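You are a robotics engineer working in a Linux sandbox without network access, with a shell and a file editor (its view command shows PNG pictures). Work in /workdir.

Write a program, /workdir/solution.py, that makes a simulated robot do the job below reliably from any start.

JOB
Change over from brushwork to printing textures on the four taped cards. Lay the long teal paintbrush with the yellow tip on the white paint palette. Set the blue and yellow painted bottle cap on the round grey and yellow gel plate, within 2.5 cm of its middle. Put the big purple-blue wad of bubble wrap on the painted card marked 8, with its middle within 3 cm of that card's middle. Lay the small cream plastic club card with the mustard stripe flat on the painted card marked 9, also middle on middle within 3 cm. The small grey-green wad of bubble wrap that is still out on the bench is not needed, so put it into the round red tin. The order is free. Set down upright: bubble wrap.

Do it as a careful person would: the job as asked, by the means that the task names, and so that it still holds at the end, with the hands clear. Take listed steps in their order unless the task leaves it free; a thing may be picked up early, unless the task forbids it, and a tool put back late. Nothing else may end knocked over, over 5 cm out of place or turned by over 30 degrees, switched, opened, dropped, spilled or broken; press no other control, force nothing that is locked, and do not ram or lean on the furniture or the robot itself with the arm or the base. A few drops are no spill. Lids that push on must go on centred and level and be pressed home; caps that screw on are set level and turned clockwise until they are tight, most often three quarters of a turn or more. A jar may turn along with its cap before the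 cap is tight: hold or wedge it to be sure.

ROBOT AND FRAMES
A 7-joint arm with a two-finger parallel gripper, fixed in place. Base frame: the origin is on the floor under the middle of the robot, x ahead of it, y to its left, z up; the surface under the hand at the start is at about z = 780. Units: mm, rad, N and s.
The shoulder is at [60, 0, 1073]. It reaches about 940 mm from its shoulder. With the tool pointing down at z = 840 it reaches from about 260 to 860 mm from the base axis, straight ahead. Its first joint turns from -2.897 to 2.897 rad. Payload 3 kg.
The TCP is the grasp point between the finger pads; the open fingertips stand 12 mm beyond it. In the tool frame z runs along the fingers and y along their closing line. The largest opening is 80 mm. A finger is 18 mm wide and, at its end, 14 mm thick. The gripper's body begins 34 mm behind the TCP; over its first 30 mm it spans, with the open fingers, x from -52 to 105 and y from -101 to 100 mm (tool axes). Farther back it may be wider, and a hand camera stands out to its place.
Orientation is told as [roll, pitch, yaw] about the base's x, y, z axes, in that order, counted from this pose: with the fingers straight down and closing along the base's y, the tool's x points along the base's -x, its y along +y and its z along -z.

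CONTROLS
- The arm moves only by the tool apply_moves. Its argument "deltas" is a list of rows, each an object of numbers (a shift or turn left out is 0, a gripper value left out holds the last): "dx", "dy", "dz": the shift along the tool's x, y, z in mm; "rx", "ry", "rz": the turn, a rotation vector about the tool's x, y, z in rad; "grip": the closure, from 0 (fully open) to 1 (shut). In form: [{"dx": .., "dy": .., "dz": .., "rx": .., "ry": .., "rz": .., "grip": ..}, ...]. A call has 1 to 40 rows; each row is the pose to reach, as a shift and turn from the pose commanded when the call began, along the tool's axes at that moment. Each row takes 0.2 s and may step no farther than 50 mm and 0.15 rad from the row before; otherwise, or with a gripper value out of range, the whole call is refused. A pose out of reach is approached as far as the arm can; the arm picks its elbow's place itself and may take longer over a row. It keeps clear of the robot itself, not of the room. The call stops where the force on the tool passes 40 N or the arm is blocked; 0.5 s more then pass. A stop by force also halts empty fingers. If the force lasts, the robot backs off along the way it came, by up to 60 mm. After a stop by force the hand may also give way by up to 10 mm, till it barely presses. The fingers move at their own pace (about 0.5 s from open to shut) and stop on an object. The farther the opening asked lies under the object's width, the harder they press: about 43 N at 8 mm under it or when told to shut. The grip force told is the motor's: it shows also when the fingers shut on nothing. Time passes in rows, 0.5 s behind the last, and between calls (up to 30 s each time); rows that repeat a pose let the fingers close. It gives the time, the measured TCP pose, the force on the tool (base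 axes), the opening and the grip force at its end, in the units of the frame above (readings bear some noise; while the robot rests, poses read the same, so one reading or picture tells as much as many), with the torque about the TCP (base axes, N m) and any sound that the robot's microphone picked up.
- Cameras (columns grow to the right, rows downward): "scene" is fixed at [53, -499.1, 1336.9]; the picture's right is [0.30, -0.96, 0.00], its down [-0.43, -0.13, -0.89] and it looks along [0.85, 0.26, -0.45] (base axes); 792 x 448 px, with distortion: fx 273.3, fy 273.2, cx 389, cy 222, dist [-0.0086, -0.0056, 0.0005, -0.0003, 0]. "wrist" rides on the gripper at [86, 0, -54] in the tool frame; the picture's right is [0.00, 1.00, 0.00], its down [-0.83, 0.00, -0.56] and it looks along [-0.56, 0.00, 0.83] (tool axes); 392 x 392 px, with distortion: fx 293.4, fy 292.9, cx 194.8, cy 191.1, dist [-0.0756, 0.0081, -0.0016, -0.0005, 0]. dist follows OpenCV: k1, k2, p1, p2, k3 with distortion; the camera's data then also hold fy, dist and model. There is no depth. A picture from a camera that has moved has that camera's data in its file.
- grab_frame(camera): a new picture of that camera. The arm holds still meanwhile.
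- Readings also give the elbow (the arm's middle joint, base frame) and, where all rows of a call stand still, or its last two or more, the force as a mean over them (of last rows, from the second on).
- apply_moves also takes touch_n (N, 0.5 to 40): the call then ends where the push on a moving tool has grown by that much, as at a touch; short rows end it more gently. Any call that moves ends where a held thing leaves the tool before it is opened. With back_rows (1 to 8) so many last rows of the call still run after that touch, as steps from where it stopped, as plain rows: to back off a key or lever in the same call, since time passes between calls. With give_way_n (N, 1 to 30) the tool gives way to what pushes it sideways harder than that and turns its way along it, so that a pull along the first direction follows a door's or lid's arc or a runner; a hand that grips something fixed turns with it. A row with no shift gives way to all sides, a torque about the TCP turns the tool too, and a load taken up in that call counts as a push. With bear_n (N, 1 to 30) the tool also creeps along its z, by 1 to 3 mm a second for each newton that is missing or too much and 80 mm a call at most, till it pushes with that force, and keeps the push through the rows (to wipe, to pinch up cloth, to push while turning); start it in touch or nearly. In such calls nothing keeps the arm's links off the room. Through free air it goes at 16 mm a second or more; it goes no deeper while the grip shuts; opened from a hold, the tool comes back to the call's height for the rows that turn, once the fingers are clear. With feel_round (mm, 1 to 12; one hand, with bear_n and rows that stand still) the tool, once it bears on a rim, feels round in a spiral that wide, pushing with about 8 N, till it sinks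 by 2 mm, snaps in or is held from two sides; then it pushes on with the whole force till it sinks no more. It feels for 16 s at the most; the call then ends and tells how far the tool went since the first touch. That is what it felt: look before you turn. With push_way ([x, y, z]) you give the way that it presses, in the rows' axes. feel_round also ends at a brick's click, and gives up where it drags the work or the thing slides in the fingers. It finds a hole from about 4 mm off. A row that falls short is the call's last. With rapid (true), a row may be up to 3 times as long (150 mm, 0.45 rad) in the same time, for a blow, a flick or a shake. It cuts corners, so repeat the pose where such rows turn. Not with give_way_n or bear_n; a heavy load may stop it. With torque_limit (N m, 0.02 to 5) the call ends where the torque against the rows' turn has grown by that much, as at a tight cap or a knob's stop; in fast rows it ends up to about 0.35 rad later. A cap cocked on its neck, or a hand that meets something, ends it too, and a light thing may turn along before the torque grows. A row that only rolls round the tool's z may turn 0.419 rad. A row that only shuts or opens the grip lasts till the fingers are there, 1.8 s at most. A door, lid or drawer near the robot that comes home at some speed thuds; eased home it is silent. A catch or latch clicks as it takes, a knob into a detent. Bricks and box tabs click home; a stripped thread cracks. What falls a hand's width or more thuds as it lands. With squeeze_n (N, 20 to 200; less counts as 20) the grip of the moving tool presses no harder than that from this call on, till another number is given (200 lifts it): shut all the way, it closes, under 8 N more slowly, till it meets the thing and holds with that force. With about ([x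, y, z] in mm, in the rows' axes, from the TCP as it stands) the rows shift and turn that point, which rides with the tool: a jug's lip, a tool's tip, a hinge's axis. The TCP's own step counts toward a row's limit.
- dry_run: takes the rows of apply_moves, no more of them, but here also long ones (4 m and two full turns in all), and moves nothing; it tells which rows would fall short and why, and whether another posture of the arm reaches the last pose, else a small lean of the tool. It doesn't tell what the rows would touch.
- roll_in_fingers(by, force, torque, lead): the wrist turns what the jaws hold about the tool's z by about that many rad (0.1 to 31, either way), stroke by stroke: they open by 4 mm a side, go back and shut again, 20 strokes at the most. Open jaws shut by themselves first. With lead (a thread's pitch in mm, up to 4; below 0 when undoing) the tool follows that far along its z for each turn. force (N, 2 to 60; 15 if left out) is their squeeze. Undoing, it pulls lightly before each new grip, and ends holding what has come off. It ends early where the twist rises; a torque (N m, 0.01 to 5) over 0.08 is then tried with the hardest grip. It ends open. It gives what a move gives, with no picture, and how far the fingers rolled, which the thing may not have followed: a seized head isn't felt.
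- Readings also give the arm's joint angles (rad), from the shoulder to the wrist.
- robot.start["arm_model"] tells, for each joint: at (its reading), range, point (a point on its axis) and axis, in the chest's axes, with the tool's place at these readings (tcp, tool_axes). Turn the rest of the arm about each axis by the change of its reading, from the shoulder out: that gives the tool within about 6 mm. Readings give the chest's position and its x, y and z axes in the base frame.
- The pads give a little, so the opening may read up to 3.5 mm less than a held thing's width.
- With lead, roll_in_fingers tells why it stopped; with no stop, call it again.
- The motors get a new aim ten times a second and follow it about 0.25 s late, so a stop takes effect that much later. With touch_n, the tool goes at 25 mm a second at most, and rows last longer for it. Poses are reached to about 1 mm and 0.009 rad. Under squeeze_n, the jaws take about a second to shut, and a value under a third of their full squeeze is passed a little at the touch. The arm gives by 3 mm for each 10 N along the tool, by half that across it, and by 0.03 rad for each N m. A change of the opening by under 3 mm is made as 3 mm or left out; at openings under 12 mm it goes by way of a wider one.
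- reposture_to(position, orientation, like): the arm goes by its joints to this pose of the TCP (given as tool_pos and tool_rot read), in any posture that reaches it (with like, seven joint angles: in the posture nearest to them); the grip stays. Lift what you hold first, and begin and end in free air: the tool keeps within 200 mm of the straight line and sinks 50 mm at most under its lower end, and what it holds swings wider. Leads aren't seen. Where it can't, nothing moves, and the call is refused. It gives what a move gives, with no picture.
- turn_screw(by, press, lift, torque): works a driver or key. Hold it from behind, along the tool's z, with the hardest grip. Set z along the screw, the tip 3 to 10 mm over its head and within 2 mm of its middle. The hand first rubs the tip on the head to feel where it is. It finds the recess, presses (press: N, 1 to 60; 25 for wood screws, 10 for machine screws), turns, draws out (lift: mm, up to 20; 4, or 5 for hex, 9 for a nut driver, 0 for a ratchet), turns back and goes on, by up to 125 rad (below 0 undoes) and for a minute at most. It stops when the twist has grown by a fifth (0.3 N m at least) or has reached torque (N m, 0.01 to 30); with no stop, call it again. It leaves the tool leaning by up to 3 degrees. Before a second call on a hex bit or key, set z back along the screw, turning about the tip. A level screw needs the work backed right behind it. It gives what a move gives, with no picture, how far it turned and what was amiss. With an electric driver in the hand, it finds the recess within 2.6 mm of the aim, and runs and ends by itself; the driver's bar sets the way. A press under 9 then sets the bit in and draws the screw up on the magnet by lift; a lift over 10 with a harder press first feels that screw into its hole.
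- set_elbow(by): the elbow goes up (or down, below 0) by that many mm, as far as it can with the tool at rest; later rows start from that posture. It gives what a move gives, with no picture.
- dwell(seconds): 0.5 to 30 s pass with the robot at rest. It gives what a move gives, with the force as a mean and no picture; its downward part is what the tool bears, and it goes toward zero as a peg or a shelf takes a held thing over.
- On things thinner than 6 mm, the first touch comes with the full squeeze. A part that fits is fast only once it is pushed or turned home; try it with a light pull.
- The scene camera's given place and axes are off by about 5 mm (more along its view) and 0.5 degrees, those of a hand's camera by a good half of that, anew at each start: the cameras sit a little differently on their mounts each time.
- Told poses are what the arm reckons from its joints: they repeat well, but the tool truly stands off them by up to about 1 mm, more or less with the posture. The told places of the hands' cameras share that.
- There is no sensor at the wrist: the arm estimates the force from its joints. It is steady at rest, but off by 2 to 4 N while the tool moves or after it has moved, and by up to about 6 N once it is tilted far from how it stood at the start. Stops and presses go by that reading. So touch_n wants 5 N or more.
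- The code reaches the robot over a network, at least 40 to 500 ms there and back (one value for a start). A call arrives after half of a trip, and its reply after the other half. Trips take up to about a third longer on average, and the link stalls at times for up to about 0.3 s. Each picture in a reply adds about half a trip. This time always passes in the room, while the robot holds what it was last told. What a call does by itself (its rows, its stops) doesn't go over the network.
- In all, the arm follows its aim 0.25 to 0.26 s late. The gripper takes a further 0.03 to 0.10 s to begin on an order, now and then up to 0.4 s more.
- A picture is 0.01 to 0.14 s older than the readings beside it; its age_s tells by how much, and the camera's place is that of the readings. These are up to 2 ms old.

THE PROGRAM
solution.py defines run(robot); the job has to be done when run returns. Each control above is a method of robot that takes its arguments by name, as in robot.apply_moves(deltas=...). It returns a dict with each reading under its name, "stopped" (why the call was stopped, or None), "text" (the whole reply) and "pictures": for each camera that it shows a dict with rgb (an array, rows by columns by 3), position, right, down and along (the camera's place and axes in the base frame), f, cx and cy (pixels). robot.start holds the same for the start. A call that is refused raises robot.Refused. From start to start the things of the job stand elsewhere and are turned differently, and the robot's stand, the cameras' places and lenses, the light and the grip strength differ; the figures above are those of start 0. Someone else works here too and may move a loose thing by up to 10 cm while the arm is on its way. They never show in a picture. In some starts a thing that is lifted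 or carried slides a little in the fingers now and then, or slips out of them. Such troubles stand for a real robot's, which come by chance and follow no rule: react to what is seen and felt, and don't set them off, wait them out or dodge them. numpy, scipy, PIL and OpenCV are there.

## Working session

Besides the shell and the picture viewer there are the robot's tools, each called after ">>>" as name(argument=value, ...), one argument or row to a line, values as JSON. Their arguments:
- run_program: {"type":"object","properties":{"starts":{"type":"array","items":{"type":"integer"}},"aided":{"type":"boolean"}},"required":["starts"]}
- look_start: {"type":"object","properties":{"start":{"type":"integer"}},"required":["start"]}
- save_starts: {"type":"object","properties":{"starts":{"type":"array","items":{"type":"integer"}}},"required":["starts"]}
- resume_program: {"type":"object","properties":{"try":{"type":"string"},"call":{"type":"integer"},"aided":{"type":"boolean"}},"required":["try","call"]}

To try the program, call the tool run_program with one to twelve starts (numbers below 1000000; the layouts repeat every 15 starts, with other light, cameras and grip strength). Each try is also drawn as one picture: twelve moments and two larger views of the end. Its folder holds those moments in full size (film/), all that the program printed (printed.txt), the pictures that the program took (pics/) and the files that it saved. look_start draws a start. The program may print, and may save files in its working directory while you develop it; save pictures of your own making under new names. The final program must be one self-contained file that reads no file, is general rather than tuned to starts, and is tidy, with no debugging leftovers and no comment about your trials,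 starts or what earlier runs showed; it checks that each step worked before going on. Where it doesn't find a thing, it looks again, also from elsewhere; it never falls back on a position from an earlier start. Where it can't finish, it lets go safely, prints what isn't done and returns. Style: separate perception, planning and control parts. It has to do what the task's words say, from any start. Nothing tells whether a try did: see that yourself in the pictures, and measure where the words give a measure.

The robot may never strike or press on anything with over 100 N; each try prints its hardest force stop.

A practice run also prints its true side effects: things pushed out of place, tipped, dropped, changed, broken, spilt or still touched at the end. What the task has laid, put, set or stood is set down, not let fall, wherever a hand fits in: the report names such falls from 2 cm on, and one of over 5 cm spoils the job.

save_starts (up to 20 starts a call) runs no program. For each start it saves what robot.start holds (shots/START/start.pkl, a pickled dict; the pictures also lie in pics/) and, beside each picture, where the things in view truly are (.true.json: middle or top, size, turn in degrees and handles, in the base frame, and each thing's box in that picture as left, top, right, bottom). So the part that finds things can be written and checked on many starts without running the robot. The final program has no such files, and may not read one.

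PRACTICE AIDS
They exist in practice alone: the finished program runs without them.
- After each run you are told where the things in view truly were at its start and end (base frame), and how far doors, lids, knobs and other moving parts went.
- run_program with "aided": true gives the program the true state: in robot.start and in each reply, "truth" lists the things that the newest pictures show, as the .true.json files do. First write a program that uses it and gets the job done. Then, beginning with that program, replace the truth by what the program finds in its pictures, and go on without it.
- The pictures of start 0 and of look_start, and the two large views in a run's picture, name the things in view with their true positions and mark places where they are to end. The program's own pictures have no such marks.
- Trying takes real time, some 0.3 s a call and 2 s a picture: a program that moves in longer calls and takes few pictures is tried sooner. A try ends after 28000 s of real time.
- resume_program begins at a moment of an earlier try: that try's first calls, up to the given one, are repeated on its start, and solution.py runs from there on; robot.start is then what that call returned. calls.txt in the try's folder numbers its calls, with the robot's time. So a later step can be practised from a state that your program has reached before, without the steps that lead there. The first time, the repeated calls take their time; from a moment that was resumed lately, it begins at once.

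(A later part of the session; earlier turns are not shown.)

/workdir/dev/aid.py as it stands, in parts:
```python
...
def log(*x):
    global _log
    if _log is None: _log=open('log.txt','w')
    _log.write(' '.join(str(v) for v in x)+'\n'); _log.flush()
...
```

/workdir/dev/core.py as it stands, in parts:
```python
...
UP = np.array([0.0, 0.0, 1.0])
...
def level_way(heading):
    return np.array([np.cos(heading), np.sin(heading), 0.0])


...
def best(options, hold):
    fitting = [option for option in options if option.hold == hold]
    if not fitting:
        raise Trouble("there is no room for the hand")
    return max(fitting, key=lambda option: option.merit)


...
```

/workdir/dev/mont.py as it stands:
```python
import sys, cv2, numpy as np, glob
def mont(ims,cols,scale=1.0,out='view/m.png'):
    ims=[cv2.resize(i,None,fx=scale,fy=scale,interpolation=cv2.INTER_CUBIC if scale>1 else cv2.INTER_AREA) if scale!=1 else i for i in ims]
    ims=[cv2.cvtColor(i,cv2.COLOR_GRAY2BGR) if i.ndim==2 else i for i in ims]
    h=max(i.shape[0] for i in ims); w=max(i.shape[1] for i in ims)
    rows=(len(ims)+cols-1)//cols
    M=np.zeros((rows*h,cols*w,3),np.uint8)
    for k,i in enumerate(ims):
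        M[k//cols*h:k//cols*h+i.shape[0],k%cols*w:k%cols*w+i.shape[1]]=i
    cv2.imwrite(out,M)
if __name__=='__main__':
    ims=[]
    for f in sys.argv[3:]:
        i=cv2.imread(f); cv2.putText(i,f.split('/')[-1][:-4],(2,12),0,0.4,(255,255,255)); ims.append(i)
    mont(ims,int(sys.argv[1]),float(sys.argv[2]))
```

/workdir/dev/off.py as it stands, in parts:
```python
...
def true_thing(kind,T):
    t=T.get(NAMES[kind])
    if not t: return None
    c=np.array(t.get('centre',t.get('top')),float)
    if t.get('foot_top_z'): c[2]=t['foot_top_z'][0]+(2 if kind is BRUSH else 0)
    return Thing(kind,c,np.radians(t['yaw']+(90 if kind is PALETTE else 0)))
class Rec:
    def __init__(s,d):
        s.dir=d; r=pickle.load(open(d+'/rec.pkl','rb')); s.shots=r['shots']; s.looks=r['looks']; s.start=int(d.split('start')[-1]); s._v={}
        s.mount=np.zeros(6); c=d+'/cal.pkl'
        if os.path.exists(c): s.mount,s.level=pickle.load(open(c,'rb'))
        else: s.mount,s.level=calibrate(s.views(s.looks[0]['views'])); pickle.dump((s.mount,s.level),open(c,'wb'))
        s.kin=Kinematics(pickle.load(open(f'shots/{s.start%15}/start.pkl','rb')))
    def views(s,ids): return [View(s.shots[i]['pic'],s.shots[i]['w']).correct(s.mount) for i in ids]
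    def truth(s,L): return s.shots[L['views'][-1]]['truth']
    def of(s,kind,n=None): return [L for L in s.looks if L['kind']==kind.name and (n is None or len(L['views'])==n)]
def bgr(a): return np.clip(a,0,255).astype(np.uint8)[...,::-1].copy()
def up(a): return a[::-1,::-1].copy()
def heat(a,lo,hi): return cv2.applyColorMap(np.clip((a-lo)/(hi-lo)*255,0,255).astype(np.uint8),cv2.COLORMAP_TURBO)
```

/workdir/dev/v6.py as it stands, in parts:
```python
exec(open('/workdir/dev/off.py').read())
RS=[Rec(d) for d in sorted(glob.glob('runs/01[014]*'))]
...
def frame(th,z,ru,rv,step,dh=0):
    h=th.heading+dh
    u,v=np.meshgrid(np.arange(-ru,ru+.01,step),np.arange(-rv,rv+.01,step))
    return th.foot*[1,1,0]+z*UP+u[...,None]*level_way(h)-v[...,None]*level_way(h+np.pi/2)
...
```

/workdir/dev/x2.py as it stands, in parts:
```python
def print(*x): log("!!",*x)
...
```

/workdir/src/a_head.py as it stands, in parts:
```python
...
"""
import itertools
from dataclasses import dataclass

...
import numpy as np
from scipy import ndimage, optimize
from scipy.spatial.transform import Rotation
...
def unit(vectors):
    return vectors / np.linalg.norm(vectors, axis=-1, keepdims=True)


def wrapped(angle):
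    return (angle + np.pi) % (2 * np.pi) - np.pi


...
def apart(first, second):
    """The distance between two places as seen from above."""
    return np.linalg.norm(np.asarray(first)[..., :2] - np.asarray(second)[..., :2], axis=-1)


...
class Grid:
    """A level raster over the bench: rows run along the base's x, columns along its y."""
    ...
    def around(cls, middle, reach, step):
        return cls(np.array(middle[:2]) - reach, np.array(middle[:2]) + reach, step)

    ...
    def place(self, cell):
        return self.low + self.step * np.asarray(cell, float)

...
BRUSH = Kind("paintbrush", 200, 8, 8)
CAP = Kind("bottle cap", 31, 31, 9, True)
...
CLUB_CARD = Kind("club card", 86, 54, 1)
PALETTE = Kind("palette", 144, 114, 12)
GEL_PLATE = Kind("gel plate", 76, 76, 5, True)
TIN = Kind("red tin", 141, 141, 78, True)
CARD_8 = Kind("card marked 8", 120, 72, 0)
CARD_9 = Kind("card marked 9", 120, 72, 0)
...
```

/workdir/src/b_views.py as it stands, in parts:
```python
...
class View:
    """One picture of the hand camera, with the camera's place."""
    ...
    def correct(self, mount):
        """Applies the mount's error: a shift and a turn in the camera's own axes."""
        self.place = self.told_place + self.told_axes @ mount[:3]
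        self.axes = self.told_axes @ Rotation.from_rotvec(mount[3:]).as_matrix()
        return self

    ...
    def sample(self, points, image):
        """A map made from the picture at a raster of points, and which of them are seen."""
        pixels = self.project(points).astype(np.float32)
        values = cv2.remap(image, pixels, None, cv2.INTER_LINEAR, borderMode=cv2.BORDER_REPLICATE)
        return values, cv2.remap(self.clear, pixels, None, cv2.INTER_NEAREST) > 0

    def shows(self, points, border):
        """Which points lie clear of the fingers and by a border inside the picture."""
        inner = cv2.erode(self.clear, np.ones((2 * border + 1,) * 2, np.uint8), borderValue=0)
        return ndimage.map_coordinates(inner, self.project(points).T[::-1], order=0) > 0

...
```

View /workdir/view/m.png

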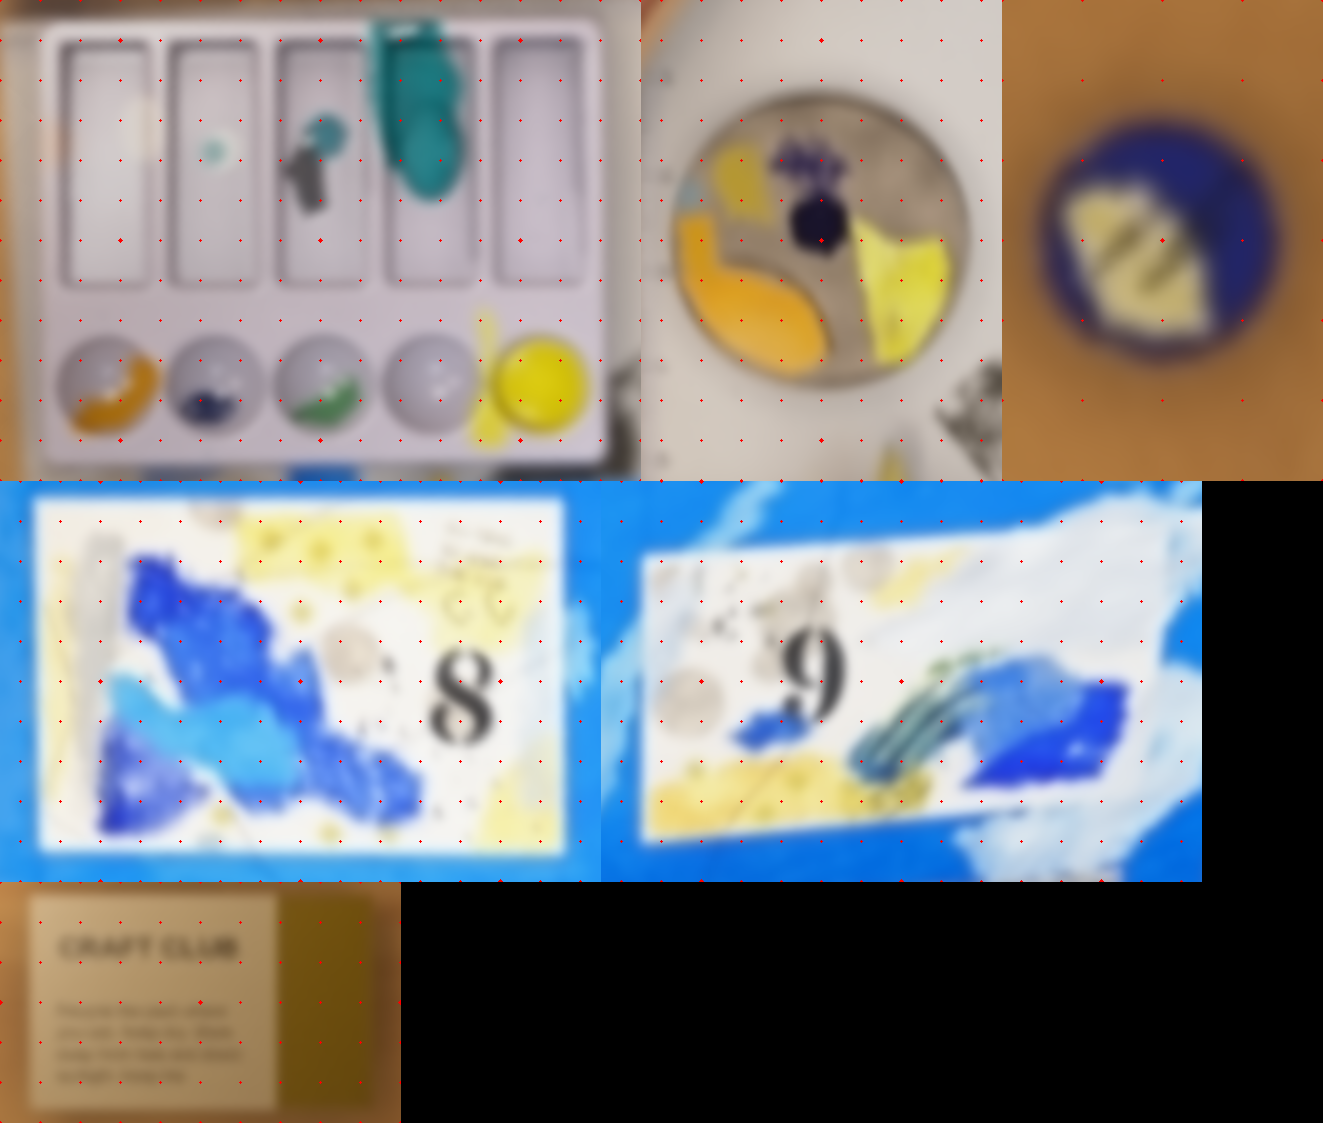

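```bash
cd /workdir; cat > src/c_find.py <<'E'


# ======================================================================== perception: flat things

WOOD = np.array([176.0, 128.0, 72.0])


def hue(rgb):
    """Red and blue against green, as logarithms: a colour without its lightness."""
    logs = np.log(np.asarray(rgb, np.float32) + 8)
    return logs[..., ::2] - logs[..., 1:2]


def white_balance(views):
    """The gains for red, green and blue that give the bench's wood its known colour."""
    hues = np.vstack([hue(view.rgb[::4, ::4]).reshape(-1, 2) for view in views])
    wood = hue(WOOD)
    for reach in (0.3, 0.25, 0.2, 0.15):
        wood = np.median(hues[np.linalg.norm(hues - wood, axis=1) < reach], 0)
    return np.exp(np.insert(hue(WOOD) - wood, 1, 0))


class Look:
    """Pictures of one part of the bench."""

    def __init__(self, views, level):
        self.views, self.level = views, level

    def mosaic(self, grid, z, images=None):
        """The level z as seen from above, each part from the pictures that look down on it best."""
        points = grid.points(z)
        total, weights = 0, 0
        for view, image in zip(self.views, images or [view.rgb for view in self.views]):
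            values, seen = view.sample(points, image)
            weight = (seen * view.steepness(points) ** 20)[..., None]
            total, weights = total + weight * values, weights + weight
        return (total / (weights + 1e-30)).astype(np.float32), weights[..., 0] > 0

    def best_views(self, point, count=5):
        showing = [view for view in self.views if view.shows(point[None], 5)[0]]
        showing.sort(key=lambda view: -view.steepness(point))
        return [view for view in showing[:count] if view.steepness(point) > 0.88 * showing[0].steepness(point)]


def peaks(scores, spacing, count):
    """The cells of the highest local maxima."""
    cells = np.argwhere((scores == ndimage.maximum_filter(scores, 2 * int(spacing) + 1)) & (scores > 0))
    return [tuple(cell) for cell in cells[np.argsort(-scores[tuple(cells.T)])[:count]]]


def turned(places, angle):
    return places @ np.array([[np.cos(angle), np.sin(angle)], [-np.sin(angle), np.cos(angle)]])


@dataclass(frozen=True)
class Patch:
    """A box or an oval of one colour, in a thing's own frame."""
    is_oval: bool
    colour: tuple
    middle: tuple
    size: tuple
    degrees: float = 0.0

    def cover(self, places, softness):
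        local, half = np.abs(turned(places - self.middle, -np.radians(self.degrees))), np.array(self.size) / 2
        beyond = (np.linalg.norm(local / half, axis=-1) - 1) * half.min() if self.is_oval else (local - half).max(-1)
        return (1 - np.tanh(beyond / softness))[..., None] / 2


oval, box = functools.partial(Patch, True), functools.partial(Patch, False)


class Sketch:
    """How a thing looks from above, as patches painted over each other; grain is its finest detail."""

    def __init__(self, grain, *patches):
        self.grain, self.patches = grain, patches
        self.half = np.max([np.abs(patch.middle) + np.array(patch.size) / 2 for patch in patches], 0)
        self.turns = any(patch.middle != (0, 0) for patch in patches)

    def paint(self, places, softness):
        """The colour at places, weighted by how far the thing covers them, and that cover."""
        colour, cover = 0, 0
        for patch in self.patches:
            part = patch.cover(places, softness)
            colour, cover = colour + part * (patch.colour - colour), cover + part * (1 - cover)
        return colour, cover


TAPE, PAPER, INK, BLUE_PAINT, PALE_YELLOW = (20, 115, 205), (205, 202, 198), (60, 58, 60), (55, 90, 200), (200, 195, 140)
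SKETCHES = {
    BRUSH: Sketch(2, box((42, 76, 104), (-23, 0), (154, 4.5)), oval((42, 76, 104), (-3, 0), (120, 7)),
                  box((42, 76, 104), (32, 0), (44, 6.5)), box((150, 138, 130), (68, 0), (28, 5)),
                  oval((180, 155, 55), (90, 0), (19, 7))),
    CAP: Sketch(2, oval((38, 38, 112), (0, 0), (30, 30)), oval((195, 175, 120), (-2.5, -2.8), (24, 14), -48)),
    CLUB_CARD: Sketch(3, box((200, 170, 120), (0, 0), (86, 54)), box((130, 96, 18), (31, 0), (24, 54)),
                      box((150, 120, 80), (-13, 13.5), (45, 5)), box((180, 148, 100), (-13, -10.5), (44, 20))),
    PALETTE: Sketch(4, box((190, 180, 188), (0, 0), (140, 110)),
                    *[oval((155, 143, 155), (along, -36), (25, 25)) for along in (-54, -27, 0, 27)],
                    oval((210, 195, 15), (54, -37), (25, 25)), oval((165, 105, 25), (-51, -42), (26, 9), 35),
                    oval((50, 48, 80), (-29, -42), (13, 8)), oval((85, 120, 85), (1, -42), (18, 9), 25),
                    oval((25, 110, 115), (24, 33), (22, 44)), oval((85, 85, 90), (-2, 19), (9, 26), -15)),
    GEL_PLATE: Sketch(3, oval((150, 128, 108), (0, 0), (74, 74)), oval((220, 155, 35), (-16, -20), (40, 22), -35),
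                      oval((220, 155, 35), (-31, -2), (10, 18)), oval((215, 205, 60), (21, -13), (20, 34), -10),
                      oval((180, 150, 50), (-19, 14), (13, 20)), oval((25, 18, 38), (0, 4), (15, 15)),
                      oval((80, 60, 85), (-3, 19), (18, 11))),
    TIN: Sketch(4, oval(tuple(WOOD), (0, 0), (164, 164)), oval((125, 45, 25), (0, 0), (141, 141)),
                oval((25, 15, 10), (0, 0), (136, 136)), oval((60, 42, 28), (0, 0), (95, 95))),
    CARD_8: Sketch(4, box(TAPE, (0, 1), (152, 108)), box(PAPER, (0, 1.5), (132, 88)),
                   oval(INK, (40.5, 2), (14, 12)), oval(INK, (40.5, -9.5), (16, 13)),
                   oval(PAPER, (40.5, 2.5), (6, 7)), oval(PAPER, (40.5, -10), (7, 8)),
                   box(PALE_YELLOW, (6, 33), (42, 16)), oval(BLUE_PAINT, (-20, 6), (66, 24), -42),
                   oval(BLUE_PAINT, (13, -23), (40, 18), -25), oval(BLUE_PAINT, (-39, -25), (22, 26)),
                   oval((70, 155, 205), (-22, -13), (54, 18), -22)),
    CARD_9: Sketch(4, box(TAPE, (-10, -1), (130, 92), 3.5), box(PAPER, (0, -0.5), (130, 72), 3.5),
                   oval(INK, (-22, 5), (16, 16)), oval(INK, (-19, -4), (7, 16), -25), oval(PAPER, (-22, 6), (7, 10)),
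                   oval(PAPER, (50, -40), (70, 16), 30), box(PALE_YELLOW, (-28, -28), (70, 16), 3.5),
                   oval(BLUE_PAINT, (36, -11), (48, 26), 25), oval((95, 125, 135), (2, -12), (34, 14), 40)),
}
DIMMEST, BRIGHTEST = 0.45, 1.8


def sweep(sketch, image, headings):
    """How much of each part of a mosaic the sketch explains at best, and at which heading."""
    radius = int(np.linalg.norm(sketch.half) / sketch.grain) + 1
    places = Grid.around((0, 0), radius * sketch.grain, sketch.grain).places()
    image = cv2.copyMakeBorder(image, *[radius] * 4, cv2.BORDER_CONSTANT)
    sums, squares = image.sum(2), (image ** 2).sum(2)

    def summed(values, weights):
        return cv2.matchTemplate(values, weights.astype(np.float32), cv2.TM_CCORR)

    scores = []
    for heading in headings:
        colour, cover = sketch.paint(turned(places, -heading), 0.7 * sketch.grain)
        colour, weight = colour / (cover + 1e-6), cover ** 4
        mean = (colour * weight).sum((0, 1)) / weight.sum()
        pattern = (weight * (colour - mean) ** 2).sum()
        colour -= mean.mean()
        power, cross = (weight * colour ** 2).sum(), summed(image, weight * colour)
        spread = summed(squares, weight) - summed(sums, weight) ** 2 / (3 * weight.sum())
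        gain = np.clip(cross / power, DIMMEST, BRIGHTEST)
        misfit = spread - 2 * gain * cross + gain ** 2 * power
        scores.append(1 / (1 + misfit / (gain ** 2 * pattern)))
    return np.max(scores, 0), headings[np.argmax(scores, 0)]


class SketchFit:
    """Compares a sketch, laid at a pose (x, y, z of its face, heading), with pictures."""

    def __init__(self, sketch, views):
        self.views, self.step = views, max(1.0, 0.5 * sketch.grain)
        self.places = Grid(-sketch.half - 7, sketch.half + 7, self.step).places()
        self.colour, self.cover = sketch.paint(self.places, 1.3 * self.step)
        self.margin = (self.cover < 0.04).astype(np.float32)

    def parts(self, view, pose):
        """What the picture shows of the thing, and what it would show there without it."""
        points = np.dstack([turned(self.places, pose[3]), np.zeros(self.places.shape[:2])]) + pose[:3]
        values, seen = view.sample(points, view.rgb)
        known = np.dstack([values, np.ones_like(self.margin)]) * self.margin * seen[..., None]
        known = cv2.GaussianBlur(known, (0, 0), 3.5 / self.step) + 1e-4 * known.mean((0, 1)) + 1e-9
        behind = known[..., :3] / known[..., 3:]
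        used = seen & (self.cover[..., 0] > 0.04)
        return used, (values - (1 - self.cover) * behind)[used], (self.cover * behind)[used]

    def misfit(self, used, own):
        """What is left when the sketch is lit and veiled as it fits best."""
        colour, cover = self.colour[used], self.cover[used] * np.ones(3)
        colour = colour - cover * np.sum(colour * cover) / (np.sum(cover ** 2) + 1e-9)
        own = own - cover * np.sum(own * cover) / (np.sum(cover ** 2) + 1e-9)
        return own - colour * np.clip(np.sum(own * colour) / (np.sum(colour ** 2) + 1e-9), DIMMEST, BRIGHTEST)

    def refined(self, pose, free):
        """The nearby pose that fits best; free tells how far each of its numbers may change."""
        def misfits(change):
            maps = np.zeros((len(self.views), *self.colour.shape))
            for view, misfit in zip(self.views, maps):
                used, own, _ = self.parts(view, pose + free * change)
                misfit[used] = self.misfit(used, own)
            return np.append(np.arcsinh(maps / 40), change)

        change = np.zeros(4)
        for probe in (0.2, 0.1, 0.1, 0.05, 0.05, 0.05):
            now = misfits(change)
            slopes = np.column_stack([misfits(change + probe * way) - now for way in np.eye(4)]) / probe
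            change -= np.linalg.lstsq(slopes, now, rcond=None)[0]
        return pose + free * change

    def score(self, pose):
        """The share that the sketch explains, of what neither the background nor one plain colour does."""
        left = bare = plain = seen = 0
        for view in self.views:
            used, own, hidden = self.parts(view, pose)
            cover = self.cover[used]
            left += np.sum(self.misfit(used, own) ** 2)
            bare += np.sum((own - hidden) ** 2)
            plain += np.sum((own - cover * np.sum(own * cover, 0) / (np.sum(cover ** 2) + 1e-9)) ** 2)
            seen = max(seen, cover.sum() / self.cover.sum())
        return 1 - left / (min(bare, plain) + 1e-9) if seen > 0.5 else 0.0


def sketch_candidates(kind, look, middle, reach):
    """Poses at which a thing may lie, each with its score."""
    sketch = SKETCHES[kind]
    extent = np.linalg.norm(sketch.half)
    grid, z = Grid.around(middle, reach + extent, sketch.grain), look.level + kind.height + 5
    count = int(2.2 * extent / sketch.grain) + 12 if sketch.turns else 1
    scores, headings = sweep(sketch, look.mosaic(grid, z)[0], np.arange(count) * 2 * np.pi / count)
    scores[apart(grid.places(), middle) > reach] = 0
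    found = []
    for cell in peaks(scores, 12 / sketch.grain, 4):
        pose = np.array([*grid.place(cell), z, headings[cell]])
        fit = SketchFit(sketch, look.best_views(pose[:3]))
        if fit.views:
            pose = fit.refined(pose, np.array([4, 4, 8 * (len(fit.views) > 2), 4 / extent * sketch.turns]))
            found.append((fit.score(pose), pose, scores[cell]))
    return found


def find(kind, look, middle, reach):
    return None
E
python3 - <<'E'
import re
p='/workdir/src/a_head.py'; s=open(p).read(); s=s.replace("import itertools\n","import functools\nimport itertools\n"); open(p,'w').write(s)
p='/workdir/src/b_views.py'; s=open(p).read()
s=s.replace('''    def shows(self, points, border):''','''    def steepness(self, points):
        """The cosine of the angle by which the sight of points leans off the vertical."""
        return unit(self.place - points)[..., 2]

    def shows(self, points, border):''')
open(p,'w').write(s)
p='/workdir/dev/off.py'; s=open(p).read()
s=s.replace("        s.kin=Kin","        s.tint=white_balance(s.views(s.looks[0]['views']))\n        s.kin=Kin").replace("s.mount=np.zeros(6);","s.mount=np.zeros(6); s.tint=np.ones(3,np.float32);")
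s=s.replace("    def views(s,ids): return [View(s.shots[i]['pic'],s.shots[i]['w']).correct(s.mount) for i in ids]","""    def views(s,ids):
        vs=[View(s.shots[i]['pic'],s.shots[i]['w']).correct(s.mount) for i in ids]
        for v in vs: v.rgb=v.rgb*s.tint
        return vs
    def look(s,L): return Look(s.views(L['views']),s.level)""")
open(p,'w').write(s)
E
cat > dev/w1.py <<'E'
exec(open('/workdir/dev/off.py').read())
cv2.setNumThreads(1)
mode=sys.argv[1]; kinds=[k for k in SKETCHES if any(a in k.name for a in sys.argv[2].split(','))]
dirs=sorted(glob.glob('runs/01[014]*')); 
if len(sys.argv)>3: dirs=[d for d in dirs if d.split('start')[1] in sys.argv[3].split(',')]
for kind in kinds:
  for d in dirs:
    R=Rec(d)
    Ls=R.of(kind,13)[:1] if mode=='s' else R.of(kind,5)[:1] if mode=='r' else R.of(kind,5)[-1:]
    for L in Ls:
        th=true_thing(kind,R.truth(L)); t0=time.process_time()
        C=sketch_candidates(kind,R.look(L),L['middle'],L['reach'] if mode=='s' else 130)
        hit=[i for i,c in enumerate(C) if apart(c[1],th.foot)<12]; other=[c for i,c in enumerate(C) if i not in hit]
        s=f"{kind.name[:13]:13s} {R.start} t{time.process_time()-t0:4.1f} "
        if hit:
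            i=max(hit,key=lambda i:C[i][0]); c=C[i]; s+=f"rank {i} coarse {c[2]:.2f} score {c[0]:.2f} err {turned(c[1][:2]-th.foot[:2],-th.heading).round(1)} z {c[1][2]:.1f} dh {np.degrees(wrapped(c[1][3]-th.heading)):.1f}"
        else: s+='MISS'
        if other: o=max(other,key=lambda c:c[0]); s+=f" | rival {max(c[2] for c in other):.2f} {o[0]:.2f} {o[1][:2].round()}"
        print(s)
E
python3 dev/w1.py s "brush,cap,club,palette,gel,tin,marked" 20,27,28
```

```text
Traceback (most recent call last):
  File "/workdir/dev/w1.py", line 12, in <module>
    C=sketch_candidates(kind,R.look(L),L['middle'],L['reach'] if mode=='s' else 130)
  File "<string>", line 492, in sketch_candidates
  File "<string>", line 418, in sweep
  File "<string>", line 369, in paint
TypeError: unsupported operand type(s) for -: 'tuple' and 'int'
```

```bash
cd /workdir; sed -i 's/        colour, cover = 0, 0$/        colour, cover = np.zeros(3), 0/' src/c_find.py; python3 dev/w1.py s "brush,cap,club,palette,gel,tin,marked" 20,27,28
```

```text
paintbrush    20 t11.5 MISS | rival 0.67 0.00 [ 878. -139.]
paintbrush    27 t11.2 rank 2 coarse 0.65 score 0.38 err [ 4.5 -0.4] z 787.5 dh 0.6 | rival 0.66 -0.06 [ 840. -142.]
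paintbrush    28 t11.0 rank 2 coarse 0.60 score 0.17 err [4.1 0. ] z 792.9 dh -0.3 | rival 0.64 -0.14 [621. 138.]
bottle cap    20 t 2.1 rank 0 coarse 0.86 score 0.63 err [ 0.  -0.3] z 794.4 dh -7.1 | rival 0.67 0.40 [ 93. 110.]
bottle cap    27 t 2.1 rank 0 coarse 0.81 score 0.83 err [-0.4 -0.4] z 788.7 dh -6.5 | rival 0.69 0.18 [936. 485.]
bottle cap    28 t 1.8 rank 0 coarse 0.77 score 0.46 err [-1.7 -3.3] z 793.1 dh -15.0 | rival 0.65 0.16 [ 712. -179.]
club card     20 t 1.5 MISS | rival 0.68 -0.39 [ 547. -291.]
club card     27 t 1.3 MISS | rival 0.66 -0.17 [124. 255.]
club card     28 t 1.3 rank 0 coarse 0.70 score 0.49 err [-3.8  1.5] z 787.3 dh 1.5 | rival 0.69 0.37 [995. -84.]
palette       20 t 1.6 rank 0 coarse 0.65 score 0.36 err [-0.6  1.6] z 796.9 dh 0.1 | rival 0.42 -0.04 [129. 158.]
palette       27 t 1.5 rank 0 coarse 0.55 score 0.42 err [-0.3  0.7] z 795.9 dh 0.2 | rival 0.45 -0.11 [130. 156.]
palette       28 t 1.6 rank 0 coarse 0.61 score 0.49 err [0.8 2.3] z 798.3 dh 0.0 | rival 0.44 -0.19 [125. 151.]
gel plate     20 t 1.5 rank 0 coarse 0.77 score 0.67 err [-0.9 -0.5] z 790.4 dh 2.9 | rival 0.50 0.03 [730. 505.]
gel plate     27 t 1.6 rank 0 coarse 0.84 score 0.72 err [ 0.1 -0.3] z 790.6 dh 1.6 | rival 0.51 0.07 [730. 505.]
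gel plate     28 t 1.6 rank 0 coarse 0.65 score 0.63 err [-2.   1.6] z 788.2 dh 3.6 | rival 0.50 -0.07 [465.  46.]
red tin       20 t 0.3 rank 0 coarse 0.46 score 0.44 err [-0.7 -0.9] z 863.4 dh 166.0
red tin       27 t 0.3 rank 0 coarse 0.50 score 0.43 err [ 0.1 -0.7] z 863.6 dh 118.0
red tin       28 t 0.3 rank 0 coarse 0.56 score 0.44 err [-0.4 -1.1] z 864.3 dh 120.0
card marked 8 20 t 2.2 rank 0 coarse 0.83 score 0.83 err [-1.8 -1.7] z 785.4 dh -0.4 | rival 0.34 0.39 [829. -62.]
card marked 8 27 t 2.5 rank 0 coarse 0.83 score 0.83 err [-0.6 -1.5] z 785.6 dh -0.4 | rival 0.36 0.39 [829. -64.]
card marked 8 28 t 2.2 rank 0 coarse 0.78 score 0.76 err [-1.1  0.5] z 786.3 dh -0.4 | rival 0.43 0.31 [781. -65.]
card marked 9 20 t 2.5 rank 0 coarse 0.63 score 0.61 err [-1.5  0.7] z 783.0 dh 1.5 | rival 0.44 0.19 [805.  63.]
card marked 9 27 t 2.3 rank 0 coarse 0.60 score 0.62 err [-0.7  1. ] z 781.6 dh 1.0 | rival 0.44 -1.55 [132. 139.]
card marked 9 28 t 2.5 rank 0 coarse 0.65 score 0.54 err [-1.4  2.1] z 784.2 dh 1.7 | rival 0.43 -1.30 [129. 142.]
```

```bash
cd /workdir; cat > dev/v7.py <<'E'
exec(open('/workdir/dev/off.py').read())
def frame(th,z,ru,rv,step):
    h=th.heading
    u,v=np.meshgrid(np.arange(-ru,ru+.01,step),np.arange(-rv,rv+.01,step))
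    return th.foot*[1,1,0]+z*UP+u[...,None]*level_way(h)-v[...,None]*level_way(h+np.pi/2)
rows=[]
for d in sorted(glob.glob('runs/01[014]*'))[::2]:
    R=Rec(d); ims=[]
    L=R.of(CLUB_CARD,13)[0]; th=true_thing(CLUB_CARD,R.truth(L)); vs=[v for v in R.views(L['views']) if v.shows(th.foot[None],5)[0]]; vs.sort(key=lambda v:-v.steepness(th.foot))
    for v in vs[:4]: ims.append(bgr(v.sample(frame(th,797,55,40,0.85),v.rgb)[0]))
    while len(ims)<4: ims.append(ims[0]*0)
    for L in (R.of(CLUB_CARD,5)[0],R.of(CLUB_CARD,5)[-1]):
        th=true_thing(CLUB_CARD,R.truth(L))
        for v in R.views(L['views'])[:5:2]: ims.append(bgr(v.sample(frame(th,th.foot[2]+1,55,40,0.85),v.rgb)[0]))
    rows+=ims
mont(rows,10)
E
python3 dev/v7.py
```

```text
(no output)
```

View /workdir/view/m.png

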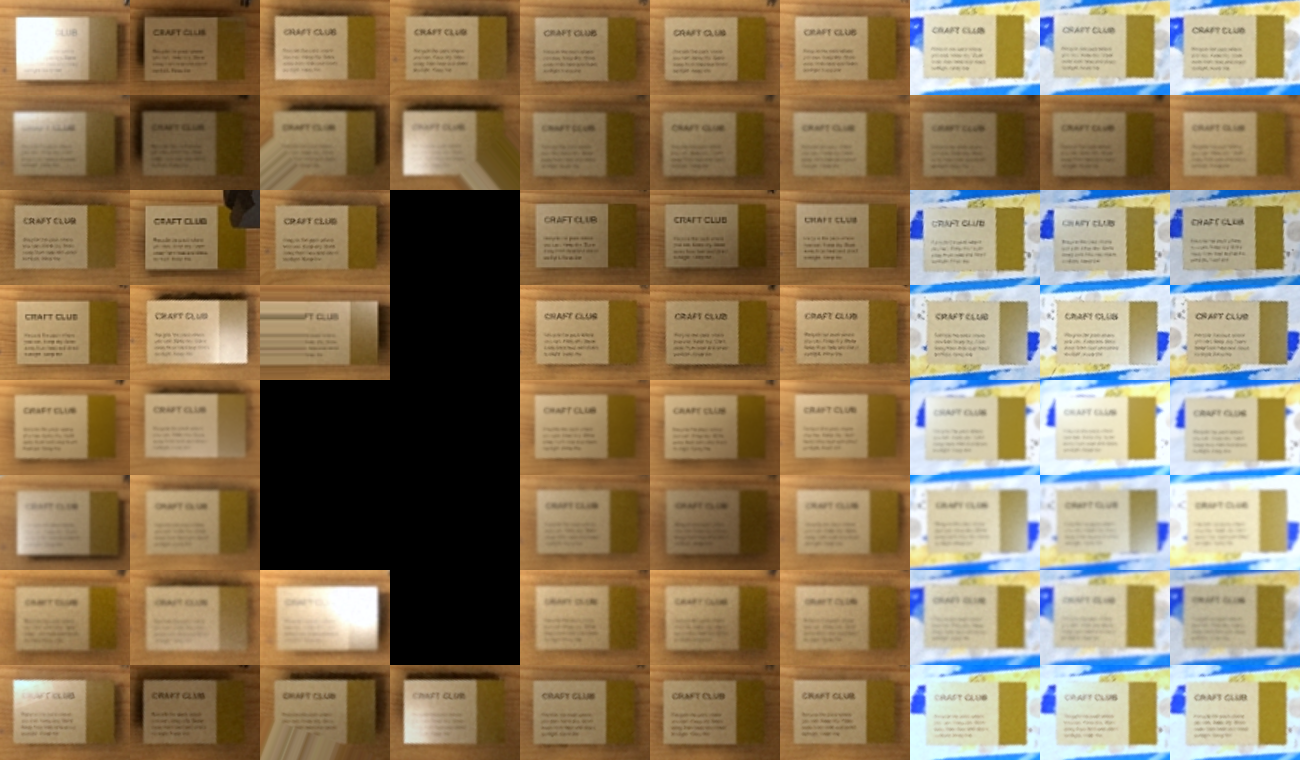

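```bash
cd /workdir; python3 - <<'E'
p='/workdir/src/c_find.py'; s=open(p).read()
i=s.index("def sweep(sketch"); s=s[:i]+'''def sweep(sketch, images):
    """How well the sketch matches at each cell of some level images, and at which heading."""
    size = images.shape[1:3]
    planes = np.concatenate([images, images.sum(3, keepdims=True), (images ** 2).sum(3, keepdims=True)], 3)
    spectra = fft.rfft2(np.moveaxis(planes, 3, 0))
    radius = int(sketch.extent / sketch.grain) + 1
    places = Grid.around((0, 0), radius * sketch.grain, sketch.grain).places()
    best, best_heading = np.zeros(images.shape[:3], np.float32), np.zeros(images.shape[:3])
    for heading in sketch.headings:
        colour, cover = sketch.paint(turned(places, -heading), 0.7 * sketch.grain)
        colour, weight = colour / (cover + 1e-6), cover ** 4
        mean = (colour * weight).sum((0, 1)) / weight.sum()
        pattern = float(np.sum(weight * (colour - mean) ** 2))
        colour -= mean.mean()
        power = float(np.sum(weight * colour ** 2))
        kernels = np.moveaxis(np.dstack([weight * colour, weight]), 2, 0).astype(np.float32)
        kernels = fft.rfft2(kernels, size).conj()[:, None]
        cross = fft.irfft2((spectra[:3] * kernels[:3]).sum(0), size)
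        sums, squares = fft.irfft2(spectra[3:] * kernels[3], size)
        gain = np.clip(cross / power, DIMMEST, BRIGHTEST)
        misfit = squares - sums ** 2 / float(3 * weight.sum()) - gain * (2 * cross - gain * power)
        score = 1 / (1 + np.abs(misfit) / (gain ** 2 * pattern))
        score -= 0.6 * np.array([cv2.blur(plane, (9, 9)) for plane in score])
        best_heading[score > best] = heading
        best = np.maximum(best, score)
    return np.roll(best, radius, (1, 2)), np.roll(best_heading, radius, (1, 2))


class SketchFit:
    """Compares a sketch, laid at a pose (x, y, z of its face, heading), with pictures."""

    def __init__(self, sketch):
        self.step = max(1.0, 0.5 * sketch.grain)
        self.leeway = np.array([4, 4, 8, 4 / sketch.extent * (len(sketch.headings) > 1)])
        self.places = Grid(-sketch.half - 7, sketch.half + 7, self.step).places()
        self.colour, self.cover = sketch.paint(self.places, 1.3 * self.step)
        self.inside = self.cover[..., 0] > 0.04
        self.veils = (self.cover * np.dstack([self.places, np.ones(self.inside.shape)]))[:, :, None] * np.ones((3, 1))

    def parts(self, view, pose):
        """Where the picture shows the thing, its own colours there, and those that it hides."""
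        points = np.dstack([turned(self.places, pose[3]), np.zeros(self.inside.shape)]) + pose[:3]
        values, seen = view.sample(points, view.rgb)
        margin = np.dstack([values, np.ones_like(values[..., 0])]) * (seen & ~self.inside)[..., None]
        margin = cv2.GaussianBlur(margin, (0, 0), 3.5 / self.step) + 1e-4 * margin.mean((0, 1)) + 1e-9
        behind, used = margin[..., :3] / margin[..., 3:], seen & self.inside
        return used, (values - (1 - self.cover) * behind)[used], (self.cover * behind)[used]

    def unveiled(self, used, colours):
        """Colours less the even or sloping grey that glare or shade may have laid over them."""
        veils = self.veils[used].reshape(-1, 3)
        amounts = np.linalg.solve(veils.T @ veils + 1e-3 * np.eye(3), veils.T @ colours.ravel())
        return colours - (veils @ amounts).reshape(-1, 3)

    def misfit(self, used, own):
        colour, own = self.unveiled(used, self.colour[used]), self.unveiled(used, own)
        return own - colour * np.clip(np.sum(own * colour) / (np.sum(colour ** 2) + 1e-9), DIMMEST, BRIGHTEST)

    def refined(self, views, pose):
        """The nearby pose that fits best. Its height is told only by several pictures."""
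        leeway = self.leeway * [1, 1, len(views) > 1, 1]

        def misfits(change):
            maps = np.zeros((len(views), *self.colour.shape))
            for view, misfit in zip(views, maps):
                used, own, _ = self.parts(view, pose + leeway * change)
                misfit[used] = self.misfit(used, own)
            return np.append(np.arcsinh(maps / 30), change)

        change = np.zeros(4)
        for probe in (0.3, -0.2, 0.1, -0.1, 0.05, -0.05):
            now = misfits(change)
            slopes = np.array([misfits(change + probe * way) - now for way in np.eye(4)]) / probe
            change -= 1.3 * np.linalg.solve(slopes @ slopes.T, slopes @ now)
        return pose + leeway * change

    def score(self, view, pose):
        """The share that the sketch explains, of what neither the background nor one plain colour does."""
        used, own, hidden = self.parts(view, pose)
        cover = self.cover[used]
        if cover.sum() < 0.6 * self.cover.sum():
            return 0.0
        plain = self.unveiled(used, own - cover * np.sum(own * cover, 0) / np.sum(cover ** 2))
        return 1 - np.sum(self.misfit(used, own) ** 2) / (min(np.sum((own - hidden) ** 2), np.sum(plain ** 2)) + 1e-9)


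def sketch_candidates(sketch, views, middle, reach, z):
    """The poses at which the pictures, each on its own, are most like the sketch."""
    cells = fft.next_fast_len(int(2 * min(reach + sketch.extent, 290) / sketch.grain), real=True)
    grids = [Grid.around(middle if reach < 200 else view.target(z), (cells - 1) * sketch.grain / 2, sketch.grain)
             for view in views]
    samples = [view.sample(grid.points(z), view.rgb) for view, grid in zip(views, grids)]
    scores, headings = sweep(sketch, np.array([values for values, _ in samples]))
    found = []
    for view, grid, (_, seen), score, heading in zip(views, grids, samples, scores, headings):
        for cell in peaks(score * seen * (apart(grid.places(), middle) < reach), 12 / sketch.grain, 3):
            found.append((score[cell], view, np.array([*grid.place(cell), z, heading[cell]])))
    return sorted(found, key=lambda candidate: -candidate[0])[:12]


def find(kind, look, middle, reach):
    return None
'''
s=s.replace('''        self.turns = any(patch.middle != (0, 0) for patch in patches)
''','''        self.extent = np.linalg.norm(self.half)
        count = int(2.2 * self.extent / grain) + 12 if any(patch.middle != (0, 0) for patch in patches) else 1
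        self.headings = np.arange(count) * 2 * np.pi / count
''')
open(p,'w').write(s)
p='/workdir/src/a_head.py'; s=open(p).read(); s=s.replace("from scipy import ndimage","from scipy import fft, ndimage"); open(p,'w').write(s)
p='/workdir/src/b_views.py'; s=open(p).read()
s=s.replace('''    def steepness(self, points):''','''    def target(self, z):
        """Where the middle of the picture meets the level z."""
        return self.place + self.axes[:, 2] * (z - self.place[2]) / self.axes[2, 2]

    def steepness(self, points):''')
open(p,'w').write(s)
E
cat > dev/w1.py <<'E'
exec(open('/workdir/dev/off.py').read())
cv2.setNumThreads(1)
mode=sys.argv[1]; kinds=[k for k in SKETCHES if any(a in k.name for a in sys.argv[2].split(','))]
dirs=sorted(glob.glob('runs/01[014]*')); 
if len(sys.argv)>3: dirs=[d for d in dirs if d.split('start')[1] in sys.argv[3].split(',')]
for kind in kinds:
  for d in dirs:
    R=Rec(d)
    Ls=R.of(kind,13)[:1] if mode=='s' else R.of(kind,5)[:1] if mode=='r' else R.of(kind,5)[-1:]
    for L in Ls:
        th=true_thing(kind,R.truth(L)); t0=time.process_time(); sk=SKETCHES[kind]; fit=SketchFit(sk)
        C=sketch_candidates(sk,R.views(L['views']),L['middle'],L['reach'] if mode=='s' else 130,R.level+kind.height+(5 if kind is not CLUB_CARD else 12)); t1=time.process_time()
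        C=[(fit.score(v,p),p,c) for c,v,p in [(c,v,fit.refined([v],p)) for c,v,p in C]]
        hit=[i for i,c in enumerate(C) if apart(c[1],th.foot)<12]; other=[c for i,c in enumerate(C) if i not in hit]
        s=f"{kind.name[:13]:13s} {R.start} t{t1-t0:4.1f} {time.process_time()-t1:3.1f} "
        if hit:
            i=max(hit,key=lambda i:C[i][0]); c=C[i]; s+=f"ranks {hit} coarse {C[hit[0]][2]:.2f} scores {np.array([C[i][0] for i in hit])} err {turned(c[1][:2]-th.foot[:2],-th.heading).round(1)} dh {np.degrees(wrapped(c[1][3]-th.heading)):.1f}"
        else: s+='MISS'
        if other: o=max(other,key=lambda c:c[0]); s+=f" | rival {max(c[2] for c in other):.2f} {o[0]:.2f} {o[1][:2].round()}"
        print(s)
E
python3 dev/w1.py s "brush,cap,club,palette,gel,tin,marked" 20,27,28
```

```text
paintbrush    20 t 6.8 0.6 ranks [0, 1, 2, 3] coarse 0.56 scores [0.44 0.43 0.46 0.41] err [ 0.1 -0.4] dh 0.2 | rival 0.42 0.30 [810. 168.]
paintbrush    27 t 6.0 0.6 ranks [0, 1, 2, 8] coarse 0.58 scores [0.54 0.47 0.43 0.5 ] err [0.5 3.9] dh -0.7 | rival 0.43 0.28 [685. -34.]
paintbrush    28 t 6.1 0.5 ranks [0, 3, 7] coarse 0.49 scores [0.42 0.43 0.44] err [-1.   1.7] dh -0.4 | rival 0.47 0.44 [631. -34.]
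bottle cap    20 t 2.4 0.4 ranks [0, 1, 2, 3] coarse 0.68 scores [0.79 0.79 0.79 0.75] err [-4.  -0.8] dh -4.2 | rival 0.45 0.43 [92. 84.]
bottle cap    27 t 2.3 0.4 ranks [0, 1, 2] coarse 0.69 scores [0.8  0.79 0.87] err [ 0.5 -1.4] dh -6.8 | rival 0.43 0.41 [92. 84.]
bottle cap    28 t 2.3 0.4 ranks [0, 1, 2, 3] coarse 0.63 scores [0.71 0.69 0.71 0.75] err [-0.4 -4.4] dh -7.5 | rival 0.44 0.51 [666. 140.]
club card     20 t 1.4 0.7 ranks [0, 1] coarse 0.61 scores [0.73 0.75] err [-2.  -2.1] dh -0.0 | rival 0.46 0.42 [364. 161.]
club card     27 t 1.4 0.6 ranks [0, 1, 2] coarse 0.63 scores [0.85 0.84 0.86] err [ 1.5 -1.1] dh -0.5 | rival 0.45 0.67 [379. 160.]
club card     28 t 1.4 0.6 ranks [0, 1] coarse 0.59 scores [0.74 0.74] err [-1.7 -1.3] dh -1.1 | rival 0.45 0.39 [331. 160.]
palette       20 t 1.1 1.0 ranks [0, 1, 2, 5, 6] coarse 0.39 scores [0.58 0.5  0.52 0.44 0.48] err [-5.   0.8] dh -0.4 | rival 0.31 0.20 [937.   3.]
palette       27 t 1.1 1.0 ranks [0, 1, 2, 6, 11] coarse 0.41 scores [0.59 0.68 0.56 0.57 0.36] err [-3.1  0.4] dh -0.1 | rival 0.30 0.00 [381. -13.]
palette       28 t 1.1 0.7 ranks [0, 1, 2, 4] coarse 0.54 scores [0.66 0.52 0.56 0.42] err [-1.9  1.8] dh -0.1 | rival 0.27 0.22 [894.  -5.]
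gel plate     20 t 1.1 0.4 ranks [0, 1, 2] coarse 0.63 scores [0.76 0.74 0.58] err [ 2.2 -1.5] dh 1.0 | rival 0.29 0.01 [513.  51.]
gel plate     27 t 1.0 0.4 ranks [0, 1, 2] coarse 0.65 scores [0.83 0.78 0.63] err [-0.7 -0.7] dh 0.1 | rival 0.30 0.18 [506. 257.]
gel plate     28 t 1.0 0.4 ranks [0, 1, 2, 3, 4] coarse 0.60 scores [0.73 0.66 0.74 0.65 0.76] err [-1.7  0.1] dh 1.5 | rival 0.29 0.14 [664. 513.]
red tin       20 t 0.1 0.8 ranks [0, 1] coarse 0.46 scores [0.63 0.43] err [ 4.5 -1.1] dh 166.0 | rival 0.12 0.00 [114. -35.]
red tin       27 t 0.1 0.8 ranks [0, 1, 2] coarse 0.21 scores [0.56 0.41 0.59] err [-4.7 -7.5] dh 118.0 | rival 0.15 0.26 [161. -45.]
red tin       28 t 0.1 0.8 ranks [0] coarse 0.50 scores [0.71] err [ 0.1 -0.4] dh 120.0 | rival 0.19 0.00 [776. 451.]
card marked 8 20 t 0.7 0.6 ranks [0, 1, 2, 3, 10] coarse 0.68 scores [0.85 0.86 0.83 0.84 0.81] err [-0.3 -1.9] dh -0.5 | rival 0.35 0.41 [828. -66.]
card marked 8 27 t 0.7 0.6 ranks [0, 1, 2, 3, 6] coarse 0.65 scores [0.85 0.83 0.84 0.85 0.78] err [ 0.4 -1.1] dh -0.4 | rival 0.35 0.43 [829. -67.]
card marked 8 28 t 0.7 0.8 ranks [0, 1, 2, 3, 4, 8] coarse 0.62 scores [0.79 0.83 0.78 0.78 0.73 0.8 ] err [ 3.6 -0.1] dh -0.6 | rival 0.33 0.35 [780. -67.]
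card marked 9 20 t 1.0 0.7 ranks [0, 1, 2, 3, 4] coarse 0.54 scores [0.63 0.66 0.61 0.66 0.61] err [0.1 0.3] dh 0.4 | rival 0.25 0.25 [803.  59.]
card marked 9 27 t 0.8 0.7 ranks [0, 1, 2, 3, 4] coarse 0.56 scores [0.63 0.63 0.6  0.61 0.69] err [1.2 1.2] dh 0.4 | rival 0.25 0.16 [804.  61.]
card marked 9 28 t 0.8 0.6 ranks [0, 1, 2, 3, 4] coarse 0.51 scores [0.59 0.55 0.58 0.5  0.58] err [-3.6  1.5] dh 0.8 | rival 0.23 0.14 [755.  63.]
```

```bash
cd /workdir; cat > dev/w2.py <<'E'
exec(open('/workdir/dev/off.py').read())
cv2.setNumThreads(1)
import dataclasses
RS=[Rec(d) for d in sorted(glob.glob('runs/01[014]*'))]
FACE={BRUSH:2.5,CAP:9,CLUB_CARD:1,PALETTE:10,GEL_PLATE:5,TIN:78,CARD_8:0,CARD_9:0}
for kind in [k for k in SKETCHES if any(a in k.name for a in sys.argv[1].split(','))]:
    sk=SKETCHES[kind]; fit=SketchFit(sk); S=0; N=1e-9
    for R in RS:
        Ls=R.of(kind,5)
        for L in [Ls[0]]+([Ls[-1]] if kind in (BRUSH,CAP,CLUB_CARD) else []):
            th=true_thing(kind,R.truth(L)); pose=np.array([*th.foot[:2],th.foot[2]+FACE[kind],th.heading])
            for v in R.views(L['views']):
                used,own,_=fit.parts(v,pose)
                m=np.zeros(fit.colour.shape); m[used]=own; S=S+m; N=N+used[...,None]
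    M=S/N; used=fit.inside
    def build(x):
        ps=[]
        for p,q in zip(sk.patches,x.reshape(-1,8)):
            ps.append(Patch(p.is_oval,tuple(q[:3]*10),tuple(q[3:5]),tuple(q[5:7]),q[7]*5))
        return Sketch(sk.grain,*ps)
    x0=np.array([[*np.array(p.colour)/10,*p.middle,*p.size,p.degrees/5] for p in sk.patches],float).ravel()
    def res(x): return np.append((build(x).paint(fit.places,1.3*fit.step)[0]-M)[used].ravel()/np.sqrt(used.sum()),(x-x0)*0.25)
    r=optimize.least_squares(res,x0)
    print(kind.name,np.linalg.norm(res(x0)),np.linalg.norm(r.fun))
    for p in build(r.x).patches: print('   ','oval' if p.is_oval else 'box',np.round(p.colour),np.round(p.middle,1),np.round(p.size,1),round(p.degrees))
    pickle.dump((M,sk.paint(fit.places,1.3*fit.step)[0],build(r.x).paint(fit.places,1.3*fit.step)[0]),open(f'/tmp/{kind.name}.pkl','wb'))
E
python3 dev/w2.py "brush,cap,club,palette,gel,tin,marked"
```

```text
paintbrush 38.07154213602083 15.041283561143612
    box [ 88. 102. 121.] [-23.1   0.6] [154.2   4.4] 0
    oval [ 56. 106. 156.] [-6.2  0. ] [118.3   6.1] 0
    box [ 63. 107. 145.] [32.3 -0.2] [43.7  5.6] -1
    box [177. 168. 168.] [68.2  0.1] [27.8  4.2] 0
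    oval [212. 185.  90.] [90.1  0.1] [17.4  6.7] 0
bottle cap 27.88414130493808 19.716675100552994
    oval [ 42.  43. 110.] [0.1 0.1] [29.7 29.4] 5
    oval [178. 172. 135.] [-3.2 -2.9] [22.8 13.8] -54
club card 23.468850374383972 10.45562860743239
    box [194. 177. 144.] [-0.1  0.2] [85.9 53.6] 0
    box [127. 102.  34.] [30.6 -0.1] [24.3 54.7] 0
    box [151. 135. 107.] [-10.4  13.5] [43.   4.9] 0
    box [174. 156. 123.] [ -9.5 -11.4] [49.3 24.1] 3
palette 30.046259222401332 25.48725391544799
    box [182. 176. 189.] [0.2 0.1] [140.5 111. ] 0
    oval [140. 128. 135.] [-54.4 -36.2] [26.1 25.9] 1
    oval [148. 144. 166.] [-27.  -35.4] [24.6 24.6] 0
    oval [150. 146. 164.] [ -1.  -35.7] [24.  23.9] 1
    oval [158. 153. 173.] [ 26.4 -36.5] [24.3 24.3] 0
    oval [204. 192.  22.] [ 53.4 -37.4] [27.8 22.1] 20
    oval [166. 110.  21.] [-49.9 -40.9] [24.   8.4] 34
    oval [43. 43. 72.] [-29.  -42.4] [11.6  7.8] -7
    oval [ 74. 116.  80.] [  1.7 -42.3] [15.2  7.4] 19
    oval [ 31. 107. 119.] [24.7 34.3] [24.1 47. ] 9
    oval [ 79.  92. 102.] [-2.7 18.9] [11.2 24.2] -21
gel plate 26.638014262183052 16.677796079081364
    oval [148. 133. 115.] [-0.3 -0.6] [73.7 72.5] 12
    oval [214. 164.  56.] [-15.  -20.1] [35.3 20.7] -31
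    oval [206. 151.  29.] [-30.4  -4. ] [ 9.1 18.8] 7
    oval [209. 204.  87.] [ 20.4 -13.2] [21.3 31.9] -6
    oval [177. 152.  58.] [-19.8  14.4] [12.3 19.1] 12
    oval [20. 16. 39.] [-0.6  4.4] [13.9 15.4] 1
    oval [71. 60. 91.] [-3.1 18.9] [16.8 10.7] -11
red tin 48.19528927272824 17.811008516128783
    oval [123.  81.  45.] [-0.7 -0.1] [162.  164.2] 11
    oval [51. 19. 37.] [5.3 1. ] [147. 126.] 14
    oval [18. 10.  9.] [-0.4 -0.7] [136.6 139.2] 10
    oval [51. 41. 32.] [-9.3  7.6] [80.2 97.2] 3
card marked 8 61.77342802112439 26.554082628583295
    box [ 38. 149. 249.] [0.  0.9] [152.1 108.1] 0
    box [237. 238. 230.] [0.1 1.1] [132.4  89.1] 0
    oval [52. 53. 56.] [40.7  1.6] [11.9 11.9] -3
    oval [41. 41. 51.] [40.3 -8.8] [13.3 13. ] 1
    oval [231. 233. 232.] [41.4  3.1] [6.9 8.5] 7
    oval [225. 224. 224.] [ 39.7 -10.7] [6.9 9.3] 13
    box [235. 233. 155.] [ 5.6 32.8] [41.6 14.8] -4
    oval [ 61. 112. 244.] [-19.2   7.1] [64.7 25.1] -41
    oval [ 86. 133. 251.] [ 13.5 -24.2] [37.  17.4] -24
    oval [101. 121. 227.] [-39.7 -24. ] [24.6 31.6] -16
    oval [ 96. 182. 253.] [-22.5 -15.8] [56.6 22.5] -25
card marked 9 63.674416473600566 37.77591564771465
    box [ 35. 138. 244.] [-9.9 -0.8] [130.6  91.8] 4
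    box [225. 230. 237.] [-0.2  0.9] [130.6  71. ] 3
    oval [31. 27. 27.] [-21.9   4.2] [13.9 19.8] 14
    oval [ 28.  74. 175.] [-30.1 -10.8] [ 7.7 17.8] -65
    oval [242. 242. 241.] [-22.1   3.2] [ 5.6 17. ] -4
    oval [187. 211. 240.] [ 47.8 -37.1] [59.9 22.4] 27
    box [232. 218. 136.] [-28.2 -27.8] [70.2 15.5] 7
    oval [ 52.  99. 241.] [ 37.7 -13.2] [41.2 24.9] 24
    oval [ 84. 133. 181.] [  9.2 -10. ] [50.4 14.6] 33
```

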